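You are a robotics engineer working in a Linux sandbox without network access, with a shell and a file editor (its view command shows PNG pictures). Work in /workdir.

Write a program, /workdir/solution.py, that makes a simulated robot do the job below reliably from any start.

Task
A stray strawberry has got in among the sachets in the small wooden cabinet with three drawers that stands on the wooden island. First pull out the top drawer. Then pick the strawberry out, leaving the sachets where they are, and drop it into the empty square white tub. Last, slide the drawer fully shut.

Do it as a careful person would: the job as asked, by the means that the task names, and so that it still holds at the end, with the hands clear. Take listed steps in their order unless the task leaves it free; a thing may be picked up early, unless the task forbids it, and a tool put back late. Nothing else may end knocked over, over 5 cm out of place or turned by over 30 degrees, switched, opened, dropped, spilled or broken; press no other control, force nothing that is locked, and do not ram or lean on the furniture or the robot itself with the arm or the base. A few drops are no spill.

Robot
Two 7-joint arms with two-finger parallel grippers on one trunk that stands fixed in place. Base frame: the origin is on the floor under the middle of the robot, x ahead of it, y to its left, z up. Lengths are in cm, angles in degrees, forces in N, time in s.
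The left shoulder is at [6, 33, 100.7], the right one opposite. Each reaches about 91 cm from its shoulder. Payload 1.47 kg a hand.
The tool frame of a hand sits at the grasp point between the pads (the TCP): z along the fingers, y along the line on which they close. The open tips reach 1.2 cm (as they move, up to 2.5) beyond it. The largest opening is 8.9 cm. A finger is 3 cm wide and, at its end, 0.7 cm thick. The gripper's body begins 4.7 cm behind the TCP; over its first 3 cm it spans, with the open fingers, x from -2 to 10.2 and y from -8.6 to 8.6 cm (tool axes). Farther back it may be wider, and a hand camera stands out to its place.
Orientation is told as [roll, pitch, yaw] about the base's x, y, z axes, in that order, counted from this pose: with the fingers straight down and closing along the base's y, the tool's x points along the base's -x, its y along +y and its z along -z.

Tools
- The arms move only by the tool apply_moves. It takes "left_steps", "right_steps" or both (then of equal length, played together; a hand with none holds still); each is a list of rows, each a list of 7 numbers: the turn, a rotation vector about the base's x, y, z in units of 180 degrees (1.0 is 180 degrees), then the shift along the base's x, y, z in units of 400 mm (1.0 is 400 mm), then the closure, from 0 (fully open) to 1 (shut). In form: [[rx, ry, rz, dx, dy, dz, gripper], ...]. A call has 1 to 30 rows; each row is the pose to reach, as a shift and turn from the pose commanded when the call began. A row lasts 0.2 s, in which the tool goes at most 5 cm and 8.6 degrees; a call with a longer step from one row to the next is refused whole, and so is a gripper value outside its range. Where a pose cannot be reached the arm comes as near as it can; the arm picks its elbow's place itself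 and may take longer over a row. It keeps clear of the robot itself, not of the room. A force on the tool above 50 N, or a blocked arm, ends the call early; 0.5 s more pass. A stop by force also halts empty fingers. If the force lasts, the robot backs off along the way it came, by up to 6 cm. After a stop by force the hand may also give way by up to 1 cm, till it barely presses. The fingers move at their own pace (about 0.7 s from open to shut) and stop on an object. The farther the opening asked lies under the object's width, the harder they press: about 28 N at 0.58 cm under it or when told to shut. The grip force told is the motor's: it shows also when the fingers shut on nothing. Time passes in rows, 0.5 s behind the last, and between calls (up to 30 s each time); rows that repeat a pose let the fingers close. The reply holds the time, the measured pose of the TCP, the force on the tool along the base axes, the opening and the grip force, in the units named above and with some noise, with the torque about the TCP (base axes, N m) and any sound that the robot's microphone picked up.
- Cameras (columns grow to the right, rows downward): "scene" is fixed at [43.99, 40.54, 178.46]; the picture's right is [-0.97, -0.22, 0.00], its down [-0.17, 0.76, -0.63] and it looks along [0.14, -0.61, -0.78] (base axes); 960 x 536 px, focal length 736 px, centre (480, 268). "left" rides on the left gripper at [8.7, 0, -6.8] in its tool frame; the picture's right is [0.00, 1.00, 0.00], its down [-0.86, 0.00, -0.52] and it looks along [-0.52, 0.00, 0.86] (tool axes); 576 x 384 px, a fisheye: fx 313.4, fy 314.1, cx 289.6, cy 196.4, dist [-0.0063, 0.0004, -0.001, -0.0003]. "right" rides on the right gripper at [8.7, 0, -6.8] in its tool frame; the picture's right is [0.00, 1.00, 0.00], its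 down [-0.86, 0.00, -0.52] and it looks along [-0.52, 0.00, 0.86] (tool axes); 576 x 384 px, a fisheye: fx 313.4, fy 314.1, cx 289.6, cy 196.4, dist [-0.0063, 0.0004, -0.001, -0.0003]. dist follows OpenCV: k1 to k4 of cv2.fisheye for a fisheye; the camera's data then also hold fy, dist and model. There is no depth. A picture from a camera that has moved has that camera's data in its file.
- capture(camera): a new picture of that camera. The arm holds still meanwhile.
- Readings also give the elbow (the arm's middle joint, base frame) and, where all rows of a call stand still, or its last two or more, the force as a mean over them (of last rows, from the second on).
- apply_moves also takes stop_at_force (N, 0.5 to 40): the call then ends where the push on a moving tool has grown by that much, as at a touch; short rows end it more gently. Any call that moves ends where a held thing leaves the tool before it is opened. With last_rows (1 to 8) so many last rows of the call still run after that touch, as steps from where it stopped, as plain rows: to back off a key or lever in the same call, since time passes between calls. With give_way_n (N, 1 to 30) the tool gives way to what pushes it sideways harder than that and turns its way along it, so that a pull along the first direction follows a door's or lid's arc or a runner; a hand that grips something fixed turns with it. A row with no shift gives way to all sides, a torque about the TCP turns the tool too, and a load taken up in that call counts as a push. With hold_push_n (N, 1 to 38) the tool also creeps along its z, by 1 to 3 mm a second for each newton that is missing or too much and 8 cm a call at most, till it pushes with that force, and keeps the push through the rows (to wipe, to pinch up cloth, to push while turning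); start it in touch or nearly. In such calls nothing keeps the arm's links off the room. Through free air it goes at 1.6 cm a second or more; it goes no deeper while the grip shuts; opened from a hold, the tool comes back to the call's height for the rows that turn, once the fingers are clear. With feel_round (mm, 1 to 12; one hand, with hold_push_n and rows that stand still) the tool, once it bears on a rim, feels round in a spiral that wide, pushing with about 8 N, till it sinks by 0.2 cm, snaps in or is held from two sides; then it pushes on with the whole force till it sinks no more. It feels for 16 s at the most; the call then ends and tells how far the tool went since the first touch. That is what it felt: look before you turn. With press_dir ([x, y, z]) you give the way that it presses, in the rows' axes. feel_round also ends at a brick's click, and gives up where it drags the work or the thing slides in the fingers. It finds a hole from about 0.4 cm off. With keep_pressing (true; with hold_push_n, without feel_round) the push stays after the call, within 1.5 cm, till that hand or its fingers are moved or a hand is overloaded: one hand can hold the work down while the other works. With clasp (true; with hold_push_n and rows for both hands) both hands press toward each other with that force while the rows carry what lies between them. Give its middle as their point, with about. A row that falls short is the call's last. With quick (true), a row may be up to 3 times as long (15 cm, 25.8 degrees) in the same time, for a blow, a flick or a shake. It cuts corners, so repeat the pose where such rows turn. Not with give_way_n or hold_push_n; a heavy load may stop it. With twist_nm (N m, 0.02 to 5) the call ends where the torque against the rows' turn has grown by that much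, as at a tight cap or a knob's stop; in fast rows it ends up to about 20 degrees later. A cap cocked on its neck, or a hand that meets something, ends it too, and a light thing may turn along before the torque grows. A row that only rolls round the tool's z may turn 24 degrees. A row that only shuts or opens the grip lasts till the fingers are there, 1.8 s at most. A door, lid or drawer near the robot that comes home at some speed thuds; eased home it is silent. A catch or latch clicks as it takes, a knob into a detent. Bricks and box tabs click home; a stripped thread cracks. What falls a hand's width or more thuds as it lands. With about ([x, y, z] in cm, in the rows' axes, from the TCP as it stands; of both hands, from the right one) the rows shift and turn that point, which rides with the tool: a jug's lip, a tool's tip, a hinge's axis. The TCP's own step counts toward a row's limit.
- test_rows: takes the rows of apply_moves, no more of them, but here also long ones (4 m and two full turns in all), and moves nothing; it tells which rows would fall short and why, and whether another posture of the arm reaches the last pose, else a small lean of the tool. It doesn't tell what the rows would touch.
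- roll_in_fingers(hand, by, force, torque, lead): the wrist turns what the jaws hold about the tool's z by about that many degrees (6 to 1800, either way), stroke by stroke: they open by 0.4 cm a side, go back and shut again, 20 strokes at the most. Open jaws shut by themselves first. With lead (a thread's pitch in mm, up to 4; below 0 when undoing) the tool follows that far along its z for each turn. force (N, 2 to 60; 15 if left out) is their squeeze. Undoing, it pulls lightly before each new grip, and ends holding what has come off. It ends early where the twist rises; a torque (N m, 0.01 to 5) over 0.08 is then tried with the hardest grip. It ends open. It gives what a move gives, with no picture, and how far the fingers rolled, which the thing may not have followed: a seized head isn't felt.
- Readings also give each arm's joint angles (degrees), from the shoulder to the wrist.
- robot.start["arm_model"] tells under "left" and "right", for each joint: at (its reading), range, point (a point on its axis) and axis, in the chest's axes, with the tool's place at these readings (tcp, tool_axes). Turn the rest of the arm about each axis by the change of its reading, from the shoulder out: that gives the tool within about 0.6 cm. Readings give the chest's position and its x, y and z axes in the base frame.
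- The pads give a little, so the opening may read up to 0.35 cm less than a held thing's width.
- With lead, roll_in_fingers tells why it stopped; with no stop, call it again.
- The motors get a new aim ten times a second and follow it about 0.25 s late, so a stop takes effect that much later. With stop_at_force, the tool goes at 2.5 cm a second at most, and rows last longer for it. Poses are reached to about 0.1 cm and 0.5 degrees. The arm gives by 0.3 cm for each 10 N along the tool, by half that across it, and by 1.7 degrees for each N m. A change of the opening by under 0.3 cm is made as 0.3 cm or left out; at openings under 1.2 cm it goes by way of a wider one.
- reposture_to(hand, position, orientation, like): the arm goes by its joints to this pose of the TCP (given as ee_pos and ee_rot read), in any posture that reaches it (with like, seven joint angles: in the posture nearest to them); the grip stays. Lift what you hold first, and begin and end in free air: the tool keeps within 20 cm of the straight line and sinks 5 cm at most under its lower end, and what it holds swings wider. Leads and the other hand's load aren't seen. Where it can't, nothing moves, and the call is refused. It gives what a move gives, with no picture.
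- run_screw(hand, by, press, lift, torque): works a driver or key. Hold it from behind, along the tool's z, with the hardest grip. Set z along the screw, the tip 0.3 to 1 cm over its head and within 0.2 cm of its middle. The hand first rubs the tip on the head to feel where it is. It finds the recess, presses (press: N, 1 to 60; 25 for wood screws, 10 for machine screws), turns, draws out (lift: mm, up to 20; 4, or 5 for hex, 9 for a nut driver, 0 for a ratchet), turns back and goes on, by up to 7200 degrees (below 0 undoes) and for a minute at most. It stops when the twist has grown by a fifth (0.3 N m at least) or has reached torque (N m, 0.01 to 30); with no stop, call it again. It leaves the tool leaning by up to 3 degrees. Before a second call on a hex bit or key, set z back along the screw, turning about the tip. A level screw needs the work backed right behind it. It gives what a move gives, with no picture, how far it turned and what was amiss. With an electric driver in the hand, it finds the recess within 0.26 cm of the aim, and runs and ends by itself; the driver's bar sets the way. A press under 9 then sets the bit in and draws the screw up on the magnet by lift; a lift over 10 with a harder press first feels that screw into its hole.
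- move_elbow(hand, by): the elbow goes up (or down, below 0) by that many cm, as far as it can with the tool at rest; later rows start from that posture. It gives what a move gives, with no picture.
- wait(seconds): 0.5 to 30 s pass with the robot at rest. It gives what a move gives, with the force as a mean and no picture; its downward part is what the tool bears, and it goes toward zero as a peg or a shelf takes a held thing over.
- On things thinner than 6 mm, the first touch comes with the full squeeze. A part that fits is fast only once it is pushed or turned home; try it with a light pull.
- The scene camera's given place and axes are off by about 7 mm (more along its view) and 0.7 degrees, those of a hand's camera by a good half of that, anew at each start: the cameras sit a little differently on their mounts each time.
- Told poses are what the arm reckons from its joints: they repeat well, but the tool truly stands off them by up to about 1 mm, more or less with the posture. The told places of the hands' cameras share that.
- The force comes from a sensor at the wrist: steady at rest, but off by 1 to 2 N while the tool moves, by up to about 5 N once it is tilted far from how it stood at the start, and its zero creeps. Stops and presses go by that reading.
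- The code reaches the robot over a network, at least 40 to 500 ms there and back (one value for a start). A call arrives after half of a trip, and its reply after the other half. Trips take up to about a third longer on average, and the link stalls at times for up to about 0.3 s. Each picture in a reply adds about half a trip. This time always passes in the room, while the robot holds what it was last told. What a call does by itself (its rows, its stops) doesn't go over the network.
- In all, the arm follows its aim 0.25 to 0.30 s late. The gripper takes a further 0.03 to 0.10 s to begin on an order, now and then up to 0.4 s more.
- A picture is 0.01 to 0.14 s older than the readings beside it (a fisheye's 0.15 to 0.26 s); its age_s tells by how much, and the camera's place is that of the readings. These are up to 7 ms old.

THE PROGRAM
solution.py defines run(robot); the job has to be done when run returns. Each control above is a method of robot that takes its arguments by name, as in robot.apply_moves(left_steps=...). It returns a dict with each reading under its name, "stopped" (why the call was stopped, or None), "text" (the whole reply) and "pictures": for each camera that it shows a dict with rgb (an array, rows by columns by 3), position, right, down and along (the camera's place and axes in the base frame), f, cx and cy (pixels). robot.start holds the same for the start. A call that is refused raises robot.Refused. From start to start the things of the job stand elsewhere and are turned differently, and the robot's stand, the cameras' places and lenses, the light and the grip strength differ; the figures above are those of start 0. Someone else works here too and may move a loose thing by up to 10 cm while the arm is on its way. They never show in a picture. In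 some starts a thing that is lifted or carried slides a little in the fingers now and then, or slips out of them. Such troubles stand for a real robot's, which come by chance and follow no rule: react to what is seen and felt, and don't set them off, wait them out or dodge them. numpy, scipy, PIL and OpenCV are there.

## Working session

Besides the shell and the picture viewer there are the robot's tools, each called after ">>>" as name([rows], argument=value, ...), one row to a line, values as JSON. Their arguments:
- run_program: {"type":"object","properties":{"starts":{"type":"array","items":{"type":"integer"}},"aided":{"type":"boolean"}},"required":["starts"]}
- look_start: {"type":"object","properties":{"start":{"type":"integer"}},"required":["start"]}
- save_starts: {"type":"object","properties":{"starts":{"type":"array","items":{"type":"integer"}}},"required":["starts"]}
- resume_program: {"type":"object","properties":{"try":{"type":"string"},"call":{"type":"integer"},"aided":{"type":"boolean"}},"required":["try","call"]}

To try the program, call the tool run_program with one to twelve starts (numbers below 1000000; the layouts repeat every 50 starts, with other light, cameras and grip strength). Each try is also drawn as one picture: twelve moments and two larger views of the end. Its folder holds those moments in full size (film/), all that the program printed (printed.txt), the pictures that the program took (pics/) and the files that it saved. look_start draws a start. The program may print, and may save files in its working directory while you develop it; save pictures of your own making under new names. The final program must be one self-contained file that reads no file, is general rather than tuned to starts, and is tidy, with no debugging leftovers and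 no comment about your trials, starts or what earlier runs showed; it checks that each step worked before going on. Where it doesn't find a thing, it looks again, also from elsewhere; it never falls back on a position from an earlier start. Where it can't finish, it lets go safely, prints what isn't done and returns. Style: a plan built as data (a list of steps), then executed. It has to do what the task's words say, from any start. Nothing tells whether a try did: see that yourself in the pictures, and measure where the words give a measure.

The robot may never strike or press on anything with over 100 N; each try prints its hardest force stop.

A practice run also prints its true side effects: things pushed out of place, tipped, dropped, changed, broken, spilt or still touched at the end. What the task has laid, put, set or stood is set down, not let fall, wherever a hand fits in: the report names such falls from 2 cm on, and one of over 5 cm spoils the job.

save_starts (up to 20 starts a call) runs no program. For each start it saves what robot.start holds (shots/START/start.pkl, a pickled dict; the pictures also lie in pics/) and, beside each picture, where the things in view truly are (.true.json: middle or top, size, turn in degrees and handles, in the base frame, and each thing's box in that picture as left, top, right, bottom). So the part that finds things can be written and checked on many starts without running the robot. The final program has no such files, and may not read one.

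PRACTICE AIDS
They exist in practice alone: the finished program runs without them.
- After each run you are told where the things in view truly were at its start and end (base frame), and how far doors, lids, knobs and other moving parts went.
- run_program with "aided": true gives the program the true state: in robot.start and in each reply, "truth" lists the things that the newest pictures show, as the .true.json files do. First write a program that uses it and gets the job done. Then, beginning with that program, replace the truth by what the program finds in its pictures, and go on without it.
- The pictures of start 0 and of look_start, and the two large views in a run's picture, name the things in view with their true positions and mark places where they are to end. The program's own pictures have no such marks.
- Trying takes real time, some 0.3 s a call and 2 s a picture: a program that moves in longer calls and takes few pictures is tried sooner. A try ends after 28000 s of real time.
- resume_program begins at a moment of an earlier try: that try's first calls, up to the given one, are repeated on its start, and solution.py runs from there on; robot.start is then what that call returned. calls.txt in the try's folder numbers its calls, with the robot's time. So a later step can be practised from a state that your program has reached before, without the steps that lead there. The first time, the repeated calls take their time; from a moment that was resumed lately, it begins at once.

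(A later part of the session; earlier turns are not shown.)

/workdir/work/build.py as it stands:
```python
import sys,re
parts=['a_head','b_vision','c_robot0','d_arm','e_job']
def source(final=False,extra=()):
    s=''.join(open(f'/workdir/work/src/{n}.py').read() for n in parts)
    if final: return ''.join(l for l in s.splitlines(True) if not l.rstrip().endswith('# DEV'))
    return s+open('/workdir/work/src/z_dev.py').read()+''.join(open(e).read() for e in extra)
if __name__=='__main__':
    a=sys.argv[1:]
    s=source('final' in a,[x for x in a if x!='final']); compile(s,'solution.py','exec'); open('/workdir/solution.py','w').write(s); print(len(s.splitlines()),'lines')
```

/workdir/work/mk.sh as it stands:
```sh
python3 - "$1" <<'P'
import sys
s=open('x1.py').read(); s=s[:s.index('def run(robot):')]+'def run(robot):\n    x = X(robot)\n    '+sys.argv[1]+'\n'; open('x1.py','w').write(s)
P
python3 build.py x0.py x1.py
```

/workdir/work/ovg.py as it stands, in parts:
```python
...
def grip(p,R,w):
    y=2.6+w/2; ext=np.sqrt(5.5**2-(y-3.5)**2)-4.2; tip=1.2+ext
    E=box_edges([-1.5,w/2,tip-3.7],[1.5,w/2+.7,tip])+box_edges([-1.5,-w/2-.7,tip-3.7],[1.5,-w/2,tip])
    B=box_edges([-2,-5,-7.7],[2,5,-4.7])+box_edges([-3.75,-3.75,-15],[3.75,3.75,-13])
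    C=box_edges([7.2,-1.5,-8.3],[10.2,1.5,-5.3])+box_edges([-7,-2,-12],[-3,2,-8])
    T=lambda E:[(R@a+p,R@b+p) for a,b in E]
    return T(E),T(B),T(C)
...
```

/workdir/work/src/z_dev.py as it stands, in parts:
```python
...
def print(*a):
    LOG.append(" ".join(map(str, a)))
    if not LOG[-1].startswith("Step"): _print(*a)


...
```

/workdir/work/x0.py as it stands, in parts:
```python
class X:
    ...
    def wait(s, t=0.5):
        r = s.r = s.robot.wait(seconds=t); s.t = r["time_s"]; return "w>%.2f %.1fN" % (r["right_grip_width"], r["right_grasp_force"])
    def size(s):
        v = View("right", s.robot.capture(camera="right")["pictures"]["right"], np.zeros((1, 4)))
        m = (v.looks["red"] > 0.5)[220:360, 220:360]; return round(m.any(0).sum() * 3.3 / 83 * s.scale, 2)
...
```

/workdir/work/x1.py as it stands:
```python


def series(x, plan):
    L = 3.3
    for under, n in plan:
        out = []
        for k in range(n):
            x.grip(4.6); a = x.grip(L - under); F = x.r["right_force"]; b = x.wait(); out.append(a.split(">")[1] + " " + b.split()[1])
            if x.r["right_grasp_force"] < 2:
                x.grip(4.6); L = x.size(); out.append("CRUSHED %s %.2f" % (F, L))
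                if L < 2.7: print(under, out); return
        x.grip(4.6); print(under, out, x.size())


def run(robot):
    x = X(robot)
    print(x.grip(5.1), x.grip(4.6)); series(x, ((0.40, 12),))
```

```bash
cd /workdir/work; bash mk.sh 'print(x.size(), x.grip(2.6), x.wait(), x.wait(3), x.wait(25), x.grip(4.6), x.size())'
```

```text
1533 lines
```

>>> resume_program(try="019_start25", call=38)

```text
start 25: the program ran to its end; ended at 124 s after 7 calls; force stops 0; side effects: berry broken; picture: runs/023_start25/film.png
truly, at the start (base frame, cm): sweetener drawer middle [80.5, -1.5, 113.2], slid to 0.0 (shut 0.0, open 12.0); strawberry middle [81.9, -1.4, 112.4], turned -86.0 degrees; plastic tub middle [61.6, -3.6, 93.0], turned -25.0 degrees
truly, at the end (base frame, cm): sweetener drawer middle [66.9, -2.5, 113.2], slid to 11.99 (shut 0.0, open 12.0); strawberry middle [68.3, -2.4, 112.4], turned -85.0 degrees; plastic tub middle [61.6, -3.6, 93.0], turned -25.0 degrees; sweetener sachet middle [68.2, -6.9, 111.3], turned -80.0 degrees; sweetener sachet middle [67.4, 2.0, 111.3], turned -75.0 degrees; sweetener sachet middle [74.2, -6.4, 111.3], turned -74.0 degrees; sweetener sachet middle [73.4, 2.6, 111.3], turned -79.0 degrees; salt drawer middle [78.9, -1.4, 102.6], slid to 0.0 (shut 0.0, open 12.0); sachet caddy middle [84.7, -0.9, 104.5], turned -85.0 degrees; pepper drawer middle [78.9, -1.4, 92.0], slid to 0.0 (shut 0.0, open 12.0); pager middle [80.1, 18.1, 88.9], turned -86.0 degrees; pager middle [91.1, 18.8, 88.9], turned -86.0 degrees; call key middle [72.9, 30.9, 91.7], slid to -0.0 (shut 0.0, open 0.3); 9 key middle [76.6, 31.1, 91.7], slid to -0.0 (shut 0.0, open 0.3); 6 key middle [80.3, 31.4, 91.7],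 slid to -0.0 (shut 0.0, open 0.3); 0 key middle [72.7, 34.6, 91.7], slid to -0.0 (shut 0.0, open 0.3)
truly, parts that move: sweetener drawer slides from 0 (shut) to 120 (open) mm: 0 at the start, 0 to 119.9 on the way, 119.9 at the end; salt drawer slides from 0 (shut) to 120 (open) mm: 0 at the start, 0 to 0 on the way, 0 at the end; pepper drawer slides from 0 (shut) to 120 (open) mm: 0 at the start, 0 to 0 on the way, 0 at the end; call key slides from 0 (shut) to 3 (open) mm: -0 at the start, -0 to -0 on the way, -0 at the end; 9 key slides from 0 (shut) to 3 (open) mm: -0 at the start, -0 to -0 on the way, -0 at the end; 6 key slides from 0 (shut) to 3 (open) mm: -0 at the start, -0 to -0 on the way, -0 at the end; 0 key slides from 0 (shut) to 3 (open) mm: -0 at the start, -0 to -0 on the way, -0 at the end
3.3 2.60>2.77 7.5N 2.7s w>2.77 6.8N w>2.77 6.7N w>2.77 7.0N 4.60>4.59 0.0N 1.3s 2.94
```

```bash
cd /workdir/work; cat > x1.py <<'E'


def series(x, plan):
    for opening, asked, n in plan:
        out = []
        for k in range(n):
            o = x.grip(opening); a = x.grip(asked); b = x.wait(); out.append(o.split(">")[1][:4] + ">" + a.split(">")[1])
            if x.r["right_grasp_force"] < 2.5 or "STOP" in a:
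                x.grip(4.6); print(opening, asked, out, "CRUSHED", x.size()); return
        x.grip(4.6); print(opening, asked, out, x.size())


def run(robot):
E
bash mk.sh 'series(x, [(o, 2.9, 4) for o in (4.1, 5.3, 3.75, 4.6, 4.5, 4.7)])'
```

```text
1531 lines
```

>>> resume_program(try="019_start25", call=38)

```text
start 25: the program ran to its end; ended at 95 s after 5 calls; force stops 0; side effects: berry broken; picture: runs/024_start25/film.png
truly, at the start (base frame, cm): sweetener drawer middle [80.5, -1.5, 113.2], slid to 0.0 (shut 0.0, open 12.0); strawberry middle [81.9, -1.4, 112.4], turned -86.0 degrees; plastic tub middle [61.6, -3.6, 93.0], turned -25.0 degrees
truly, at the end (base frame, cm): sweetener drawer middle [66.9, -2.5, 113.2], slid to 11.99 (shut 0.0, open 12.0); strawberry middle [68.3, -2.4, 112.4], turned -85.0 degrees; plastic tub middle [61.6, -3.6, 93.0], turned -25.0 degrees; sweetener sachet middle [68.2, -6.9, 111.3], turned -80.0 degrees; sweetener sachet middle [67.4, 2.0, 111.3], turned -75.0 degrees; sweetener sachet middle [74.2, -6.4, 111.3], turned -74.0 degrees; sweetener sachet middle [73.4, 2.6, 111.3], turned -79.0 degrees; salt drawer middle [78.9, -1.4, 102.6], slid to 0.0 (shut 0.0, open 12.0); sachet caddy middle [84.7, -0.9, 104.5], turned -85.0 degrees; pepper drawer middle [78.9, -1.4, 92.0], slid to 0.0 (shut 0.0, open 12.0); pager middle [80.1, 18.1, 88.9], turned -86.0 degrees; pager middle [91.1, 18.8, 88.9], turned -86.0 degrees; call key middle [72.9, 30.9, 91.7], slid to -0.0 (shut 0.0, open 0.3); 9 key middle [76.6, 31.1, 91.7], slid to -0.0 (shut 0.0, open 0.3); 6 key middle [80.3, 31.4, 91.7], slid to -0.0 (shut 0.0, open 0.3); 0 key middle [72.7, 34.6, 91.7], slid to -0.0 (shut 0.0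, open 0.3)
truly, parts that move: sweetener drawer slides from 0 (shut) to 120 (open) mm: 0 at the start, 0 to 119.9 on the way, 119.9 at the end; salt drawer slides from 0 (shut) to 120 (open) mm: 0 at the start, 0 to 0 on the way, 0 at the end; pepper drawer slides from 0 (shut) to 120 (open) mm: 0 at the start, 0 to 0 on the way, 0 at the end; call key slides from 0 (shut) to 3 (open) mm: -0 at the start, -0 to -0 on the way, -0 at the end; 9 key slides from 0 (shut) to 3 (open) mm: -0 at the start, -0 to -0 on the way, -0 at the end; 6 key slides from 0 (shut) to 3 (open) mm: -0 at the start, -0 to -0 on the way, -0 at the end; 0 key slides from 0 (shut) to 3 (open) mm: -0 at the start, -0 to -0 on the way, -0 at the end
4.1 2.9 ['4.11>3.11 0.1N 2.2s STOP'] CRUSHED 2.78
```

```bash
cd /workdir/work; ls; wc -l src/*; cat build.py; cat mk.sh
```

```text
base.py
build.py
cam.py
data.py
dims.pkl
e1.py
e2.py
e3.py
ed.py
f1.txt
f2.txt
fitdims.py
kin.py
m0.png
m10.png
m20.png
mk.sh
montage.py
ov.py
ovg.py
ovg2.py
src
src_016
src_017
summ.py
t_all.py
t_find.py
t_follow.py
t_ov.py
t_ov2.py
t_plan.py
t_replay.py
t_sach.py
t_tub.py
t_w.py
x0.py
x1.py
z.png
z2.png
   90 src/a_head.py
  504 src/b_vision.py
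   47 src/c_robot0.py
  145 src/d_arm.py
  645 src/e_job.py
   59 src/z_dev.py
 1490 total
import sys,re
parts=['a_head','b_vision','c_robot0','d_arm','e_job']
def source(final=False,extra=()):
    s=''.join(open(f'/workdir/work/src/{n}.py').read() for n in parts)
    if final: return ''.join(l for l in s.splitlines(True) if not l.rstrip().endswith('# DEV'))
    return s+open('/workdir/work/src/z_dev.py').read()+''.join(open(e).read() for e in extra)
if __name__=='__main__':
    a=sys.argv[1:]
    s=source('final' in a,[x for x in a if x!='final']); compile(s,'solution.py','exec'); open('/workdir/solution.py','w').write(s); print(len(s.splitlines()),'lines')
python3 - "$1" <<'P'
import sys
s=open('x1.py').read(); s=s[:s.index('def run(robot):')]+'def run(robot):\n    x = X(robot)\n    '+sys.argv[1]+'\n'; open('x1.py','w').write(s)
P
python3 build.py x0.py x1.py
```

```bash
cd /workdir/work; cat src/a_head.py src/c_robot0.py src/d_arm.py
```

```text
"""Take a stray strawberry out of a cabinet's top drawer, drop it into a tub and shut the drawer.

Lengths are in cm, angles in degrees, forces in N. The cabinet and the tub are found by fitting
their shapes to the pictures; the same fit corrects the cameras' mounting errors. The job itself
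is the list PLAN at the end of the file.
"""
import contextlib
import functools
import itertools
from collections import Counter, namedtuple

import cv2
import numpy as np
from scipy.ndimage import map_coordinates
from scipy.spatial.transform import Rotation

UP = np.array([0.0, 0.0, 1.0])
ISLAND_TOP = 88.0
BERRY_RADIUS = 1.35
BERRY_MEAN_RADIUS = 1.5
BERRY_WIDTHS = (2.75, 3.3)
FULL_OPENING = 8.88


class Trouble(Exception):
    """A step did not work out."""


# ---------------------------------------------------------------- geometry

def unit(v):
    v = np.asarray(v, float)
    return v / np.maximum(np.linalg.norm(v, axis=-1, keepdims=True), 1e-9)


def wrap(angle):
    return (np.asarray(angle) + 180.0) % 360.0 - 180.0


def bearing(v):
    return np.degrees(np.arctan2(v[1], v[0]))


def heading(angle):
    a = np.radians(angle)
    return np.stack([np.cos(a), np.sin(a), np.zeros_like(a)], -1)


def turn(vectors):
    """Rotation matrices for rotation vectors in degrees."""
    vectors = np.asarray(vectors, float)
    flat = Rotation.from_rotvec(np.radians(vectors).reshape(-1, 3)).as_matrix()
    return flat.reshape(vectors.shape[:-1] + (3, 3))


def ramp(x, zero, one):
    return np.clip((x - zero) / (one - zero), 0.0, 1.0)


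def grid(*axes):
    return np.stack(np.meshgrid(*axes, indexing="ij"), -1).reshape(-1, len(axes)).astype(float)


def box(x0, x1, y0, y1, z0, z1):
    return np.array([[x0, y0, z0], [x1, y1, z1]], float)


def box_distance(points, boxes):
    """Distance of points from the nearest of some boxes, negative inside."""
    nearest = np.full(points.shape[:-1], np.inf, np.float32)
    coords = [np.ascontiguousarray(points[..., k], np.float32) for k in range(3)]
    for low, high in np.asarray(boxes, np.float32):
        gaps = [np.maximum(low[k] - c, c - high[k]) for k, c in enumerate(coords)]
        outside = np.sqrt(sum(np.maximum(g, 0) ** 2 for g in gaps))
        inside = np.minimum(np.maximum(np.maximum(gaps[0], gaps[1]), gaps[2]), 0)
        nearest = np.minimum(nearest, outside + inside)
    return nearest


def screened(points, eye, boxes):
    """Which points have one of the boxes between them and the eye."""
    way = eye - points
    way[np.abs(way) < 1e-9] = 1e-9
    hidden = np.zeros(len(points), bool)
    for low, high in boxes:
        a, b = (low + 0.03 - points) / way, (high - 0.03 - points) / way
        enter, leave = np.minimum(a, b).max(1), np.maximum(a, b).min(1)
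        hidden |= (leave > np.maximum(enter, 0)) & (enter < 1)
    return hidden


# ---------------------------------------------------------------- the robot

FINGERS_DOWN = np.diag([-1.0, 1.0, -1.0])
FINGER_HALF_WIDTH = 1.55
CAMERA_PLACE = np.array([8.7, 0.0, -6.8])
CAMERA_SIGHT = np.array([-0.42, 0.0, 0.91])


def fingertip(opening):
    """How far the fingertips reach beyond the TCP."""
    return np.sqrt(5.5 ** 2 - (opening / 2 - 0.9) ** 2) - 3.0


@functools.lru_cache(64)
def hand_shape(opening, spacing):
    """Points on the surface of the gripper, its camera and the wrist, in tool axes."""
    tip, half = fingertip(opening), opening / 2

    def slab(z0, z1, x0, x1, y0, y1, spacing):
        """Surface of a solid whose x and y spans run from x0, y0 at z0 to x1, y1 at z1."""
        spans = [max(np.ptp(x0), np.ptp(x1)), max(np.ptp(y0), np.ptp(y1)), abs(z1 - z0)]
        steps = [max(spacing, 0.8), max(spacing, 0.8), spacing]
        t = grid(*[np.linspace(0, 1, int(np.ceil(s / d)) + 1) for s, d in zip(spans, steps)])
        t = t[np.any((t == 0) | (t == 1), 1)]
        x = np.outer(1 - t[:, 2], x0) + np.outer(t[:, 2], x1)
        y = np.outer(1 - t[:, 2], y0) + np.outer(t[:, 2], y1)
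        return np.column_stack([x[:, 0] + t[:, 0] * np.diff(x)[:, 0], y[:, 0] + t[:, 1] * np.diff(y)[:, 0],
                                z0 + t[:, 2] * (z1 - z0)])

    pad, back, link = (half, half + 0.75), (half, half + 1.3), (half, half + 2.0)
    knuckle = (half, min(half + 5.0, 8.7))
    finger = np.vstack([
        slab(tip, tip - 3.9, (-1.55, 1.55), (-1.55, 1.55), pad, pad, spacing),
        slab(tip - 0.9, tip - 4.0, (-0.8, 0.8), (-0.8, 0.8), back, back, spacing),
        slab(tip - 3.9, tip - 7.0, (-1.5, 1.5), (-1.5, 1.5), link, knuckle, spacing),
        slab(tip - 7.0, tip - 9.5, (-0.8, 0.8), (-0.8, 0.8), knuckle, knuckle, max(spacing, 1.0))])
    wide = max(spacing, 1.2)
    return np.vstack([
        finger, finger * [1, -1, 1],
        slab(-4.7, -8.0, (-2.2, 2.2), (-2.75, 2.75), (-5.1, 5.1), (-5.1, 5.1), spacing),
        slab(-8.0, -15.0, (-2.75, 2.75), (-3.8, 3.8), (-5.1, 5.1), (-4.8, 4.8), wide),
        slab(-15.0, -29.0, (-4.2, 4.2), (-4.2, 4.2), (-4.2, 4.2), (-4.2, 4.2), 2.5),
        slab(-8.3, -12.2, (-5.8, -3.3), (-5.8, -3.3), (-1.7, 1.7), (-1.7, 1.7), wide),
        slab(-6.3, -10.0, (7.4, 11.0), (7.4, 11.0), (-1.3, 1.3), (-1.3, 1.3), wide),
        slab(-8.6, -13.0, (7.0, 9.0), (2.0, 4.5), (-0.6, 0.6), (-0.6, 0.6), wide)])



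def tool_axes(poses):
    """The tool's axes at hand poses.

    A hand pose is the TCP's x, y and z, the fingers' lean from straight down toward x and toward
    y, and their twist. The twist is not wrapped: it tells which way round the wrist has rolled.
    """
    poses = np.asarray(poses, float)
    lean = np.stack([poses[..., 4], -poses[..., 3], 0 * poses[..., 3]], -1)
    return turn(lean) @ turn(UP * poses[..., 5:]) @ FINGERS_DOWN


def shifted(pose, shift):
    return pose + np.r_[shift, 0, 0, 0]


def drawn_back(pose, distance):
    return shifted(pose, -distance * tool_axes(pose)[:, 2])


def sweep(start, goal):
    """About how far the hand's parts travel between two poses."""
    change = goal - start
    return np.linalg.norm(change[..., :3], axis=-1) + 0.2 * np.linalg.norm(change[..., 3:], axis=-1)


def poses_between(start, goal, spacing):
    return np.linspace(start, goal, int(sweep(start, goal) / spacing) + 2)


class Arm:
    """One arm: its readings, its reach and straight moves of its hand."""

    TCP_TO_WRIST = 24.68
    WRIST_OFFSET = 7.6
    SHOULDER_TO_WRIST = 64.88

    def __init__(self, robot, side):
        self.robot, self.side = robot, side
        self.sign = 1 if side == "left" else -1
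        start = robot.start
        in_chest = np.array(start["arm_model"][side]["point"][0])
        self.shoulder = start["chest position"] + in_chest @ np.array(start["chest axes"])
        angles = start[f"{side}_joint angles"]
        self.read(start, self.sign * (180 + angles[6] - angles[0] - angles[2]))
        self.asked_opening = FULL_OPENING

    def read(self, reply, expected_twist):
        def reading(name):
            return np.array(reply[f"{self.side}_{name}"], float)

        self.axes = Rotation.from_euler("xyz", reading("ee_rot"), degrees=True).as_matrix() @ FINGERS_DOWN
        fingers = self.axes[:, 2]
        lean = unit(fingers[:2]) * np.degrees(np.arccos(np.clip(-fingers[2], -1, 1)))
        twist = bearing(turn([-lean[1], lean[0], 0]) @ -self.axes[:, 0])
        self.pose = np.r_[reading("ee_pos"), lean, expected_twist + wrap(twist - expected_twist)]
        self.elbow, self.force = reading("elbow"), reading("force")
        self.opening, self.grip_force = float(reading("grip_width")), float(reading("grasp_force"))
        self.angles = reading("joint angles")  # DEV

    def balls(self):
        """Balls (x, y, z, radius) that cover the arm, to leave it out of the pictures."""
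        tcp, fingers = self.pose[:3], self.axes[:, 2]
        flange = tcp - self.TCP_TO_WRIST * fingers
        aside = np.cross(np.cross(fingers, self.elbow - flange), fingers)
        wrist = flange + self.WRIST_OFFSET * unit(aside)
        links = [(self.shoulder, self.elbow, 7.5), (self.elbow, wrist, 6.5),
                 (wrist, flange, 6.0), (flange, tcp - 9 * fingers, 5.0)]
        hand = hand_shape(self.opening, 0.8)
        hand = hand[(hand[:, 2] > -8) & (hand[:, 0] < 5)] @ self.axes.T + tcp
        parts = [(np.linspace(a, b, 10), radius) for a, b, radius in links] + [(hand, 0.5)]
        return np.vstack([np.column_stack([points, np.full(len(points), r)]) for points, r in parts])

    def poses(self, point, in_tool, tilt, azimuth, roll):
        """Poses that bring tool points onto a point, with the fingers tilted toward an azimuth.

        At roll 0 the camera is under the fingers, at 90 on their inner side, at 180 over them.
        """
        tilt, azimuth, roll = np.broadcast_arrays(np.atleast_1d(tilt), azimuth, roll)
        poses = np.column_stack([np.zeros((len(tilt), 3)), tilt[:, None] * heading(azimuth)[:, :2],
                                 azimuth + self.sign * roll])
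        poses[:, :3] = point - (tool_axes(poses) @ np.asarray(in_tool, float)[..., None])[..., 0]
        return poses

    def toward(self, point):
        return bearing(point - self.shoulder)

    def spare_reach(self, poses):
        """How much farther the arm could stretch at these poses."""
        fingers = tool_axes(poses)[..., 2]
        span = poses[..., :3] - self.TCP_TO_WRIST * fingers - self.shoulder
        along = np.sum(span * fingers, -1)
        across = np.linalg.norm(np.cross(span, fingers), axis=-1)
        return self.SHOULDER_TO_WRIST - np.hypot(along, across - self.WRIST_OFFSET)

    def rows(self, poses):
        turns = Rotation.from_matrix(tool_axes(poses) @ self.axes.T).as_rotvec(degrees=True)
        closure = np.full(len(poses), 1 - self.asked_opening / FULL_OPENING)
        rows = np.column_stack([turns / 180, (poses[:, :3] - self.pose[:3]) / 40, closure])
        return {f"{self.side}_steps": rows.tolist()}

    def can_follow(self, path):
        """Whether the robot finds the way through these poses within the arm's reach."""
        legs = list(zip([self.pose] + path, path))
        spacing = max(sum(sweep(*leg) for leg in legs) / (29 - len(legs)), 2.0)
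        poses = np.vstack([poses_between(*leg, spacing)[1:] for leg in legs])
        text = self.robot.test_rows(**self.rows(poses))["text"]
        if "fall short" in text: note("test_rows", np.round(path).astype(int).tolist(), text[text.index("(") :][:110])  # DEV
        return "fall short" not in text

    def move(self, goal, pace=2.5, **options):
        """Go straight to a pose, by pace cm a row on average. Returns why it stopped, if it did."""
        change = goal - self.pose
        attitudes = Rotation.from_matrix(tool_axes(np.linspace(self.pose, goal, 11)))
        turning = 10 * np.degrees((attitudes[1:] * attitudes[:-1].inv()).magnitude().max())
        extent = max(np.linalg.norm(change[:3]), 0.5 * turning)
        share = np.linspace(0, 1, int(extent / pace) + 3)[1:]
        poses = self.pose + np.outer(share * share * (3 - 2 * share), change)
        for batch in np.array_split(poses, len(poses) // 30 + 1):
            reply = self.robot.apply_moves(**self.rows(batch), **options)
            self.read(reply, (self.pose[5] + batch[-1, 5]) / 2)
            note("move", self.side, goal.round(1), "->", (self.pose - goal).round(2), self.angles.round(), "F", self.force, "grip", self.opening, self.grip_force, reply["stopped"], [l for l in reply["text"].split("\n") if l.startswith("heard") or "reach" in l], t=reply["time_s"])  # DEV
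            if reply["stopped"]:
                return str(reply["stopped"])
        return "out of reach" if sweep(self.pose, goal) > 1.0 else None

    def go(self, goal, pace=2.5, **options):
        stopped = self.move(goal, pace, **options)
        if stopped:
            raise Trouble(f"the {self.side} hand stopped on its way: {stopped}")

    def unwind(self, azimuth):
        """Go by the joints to a plain posture high up near the shoulder, facing the azimuth."""
        pose = self.poses(self.shoulder + 33 * heading(azimuth) + 30 * UP, [0, 0, 0], 45, azimuth, 180)[0]
        orientation = Rotation.from_matrix(tool_axes(pose) @ FINGERS_DOWN).as_euler("xyz", degrees=True)
        reply = self.robot.reposture_to(hand=self.side, position=pose[:3].tolist(), orientation=orientation.tolist(),
                                        like=[float(-self.sign * azimuth), -55, 0, 125, 0, 65, 0])
        self.read(reply, pose[5])
        note("unwind", pose.round(1), (self.pose - pose).round(2), self.angles.round(), reply["stopped"], t=reply["time_s"])  # DEV

    def set_opening(self, opening, **options):
        self.asked_opening = min(opening, FULL_OPENING)
        self.read(self.robot.apply_moves(**self.rows(self.pose[None]), **options), self.pose[5])
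        note("grip", round(opening, 2), "->", self.opening, self.grip_force, "F", self.force, self.pose.round(2))  # DEV
```

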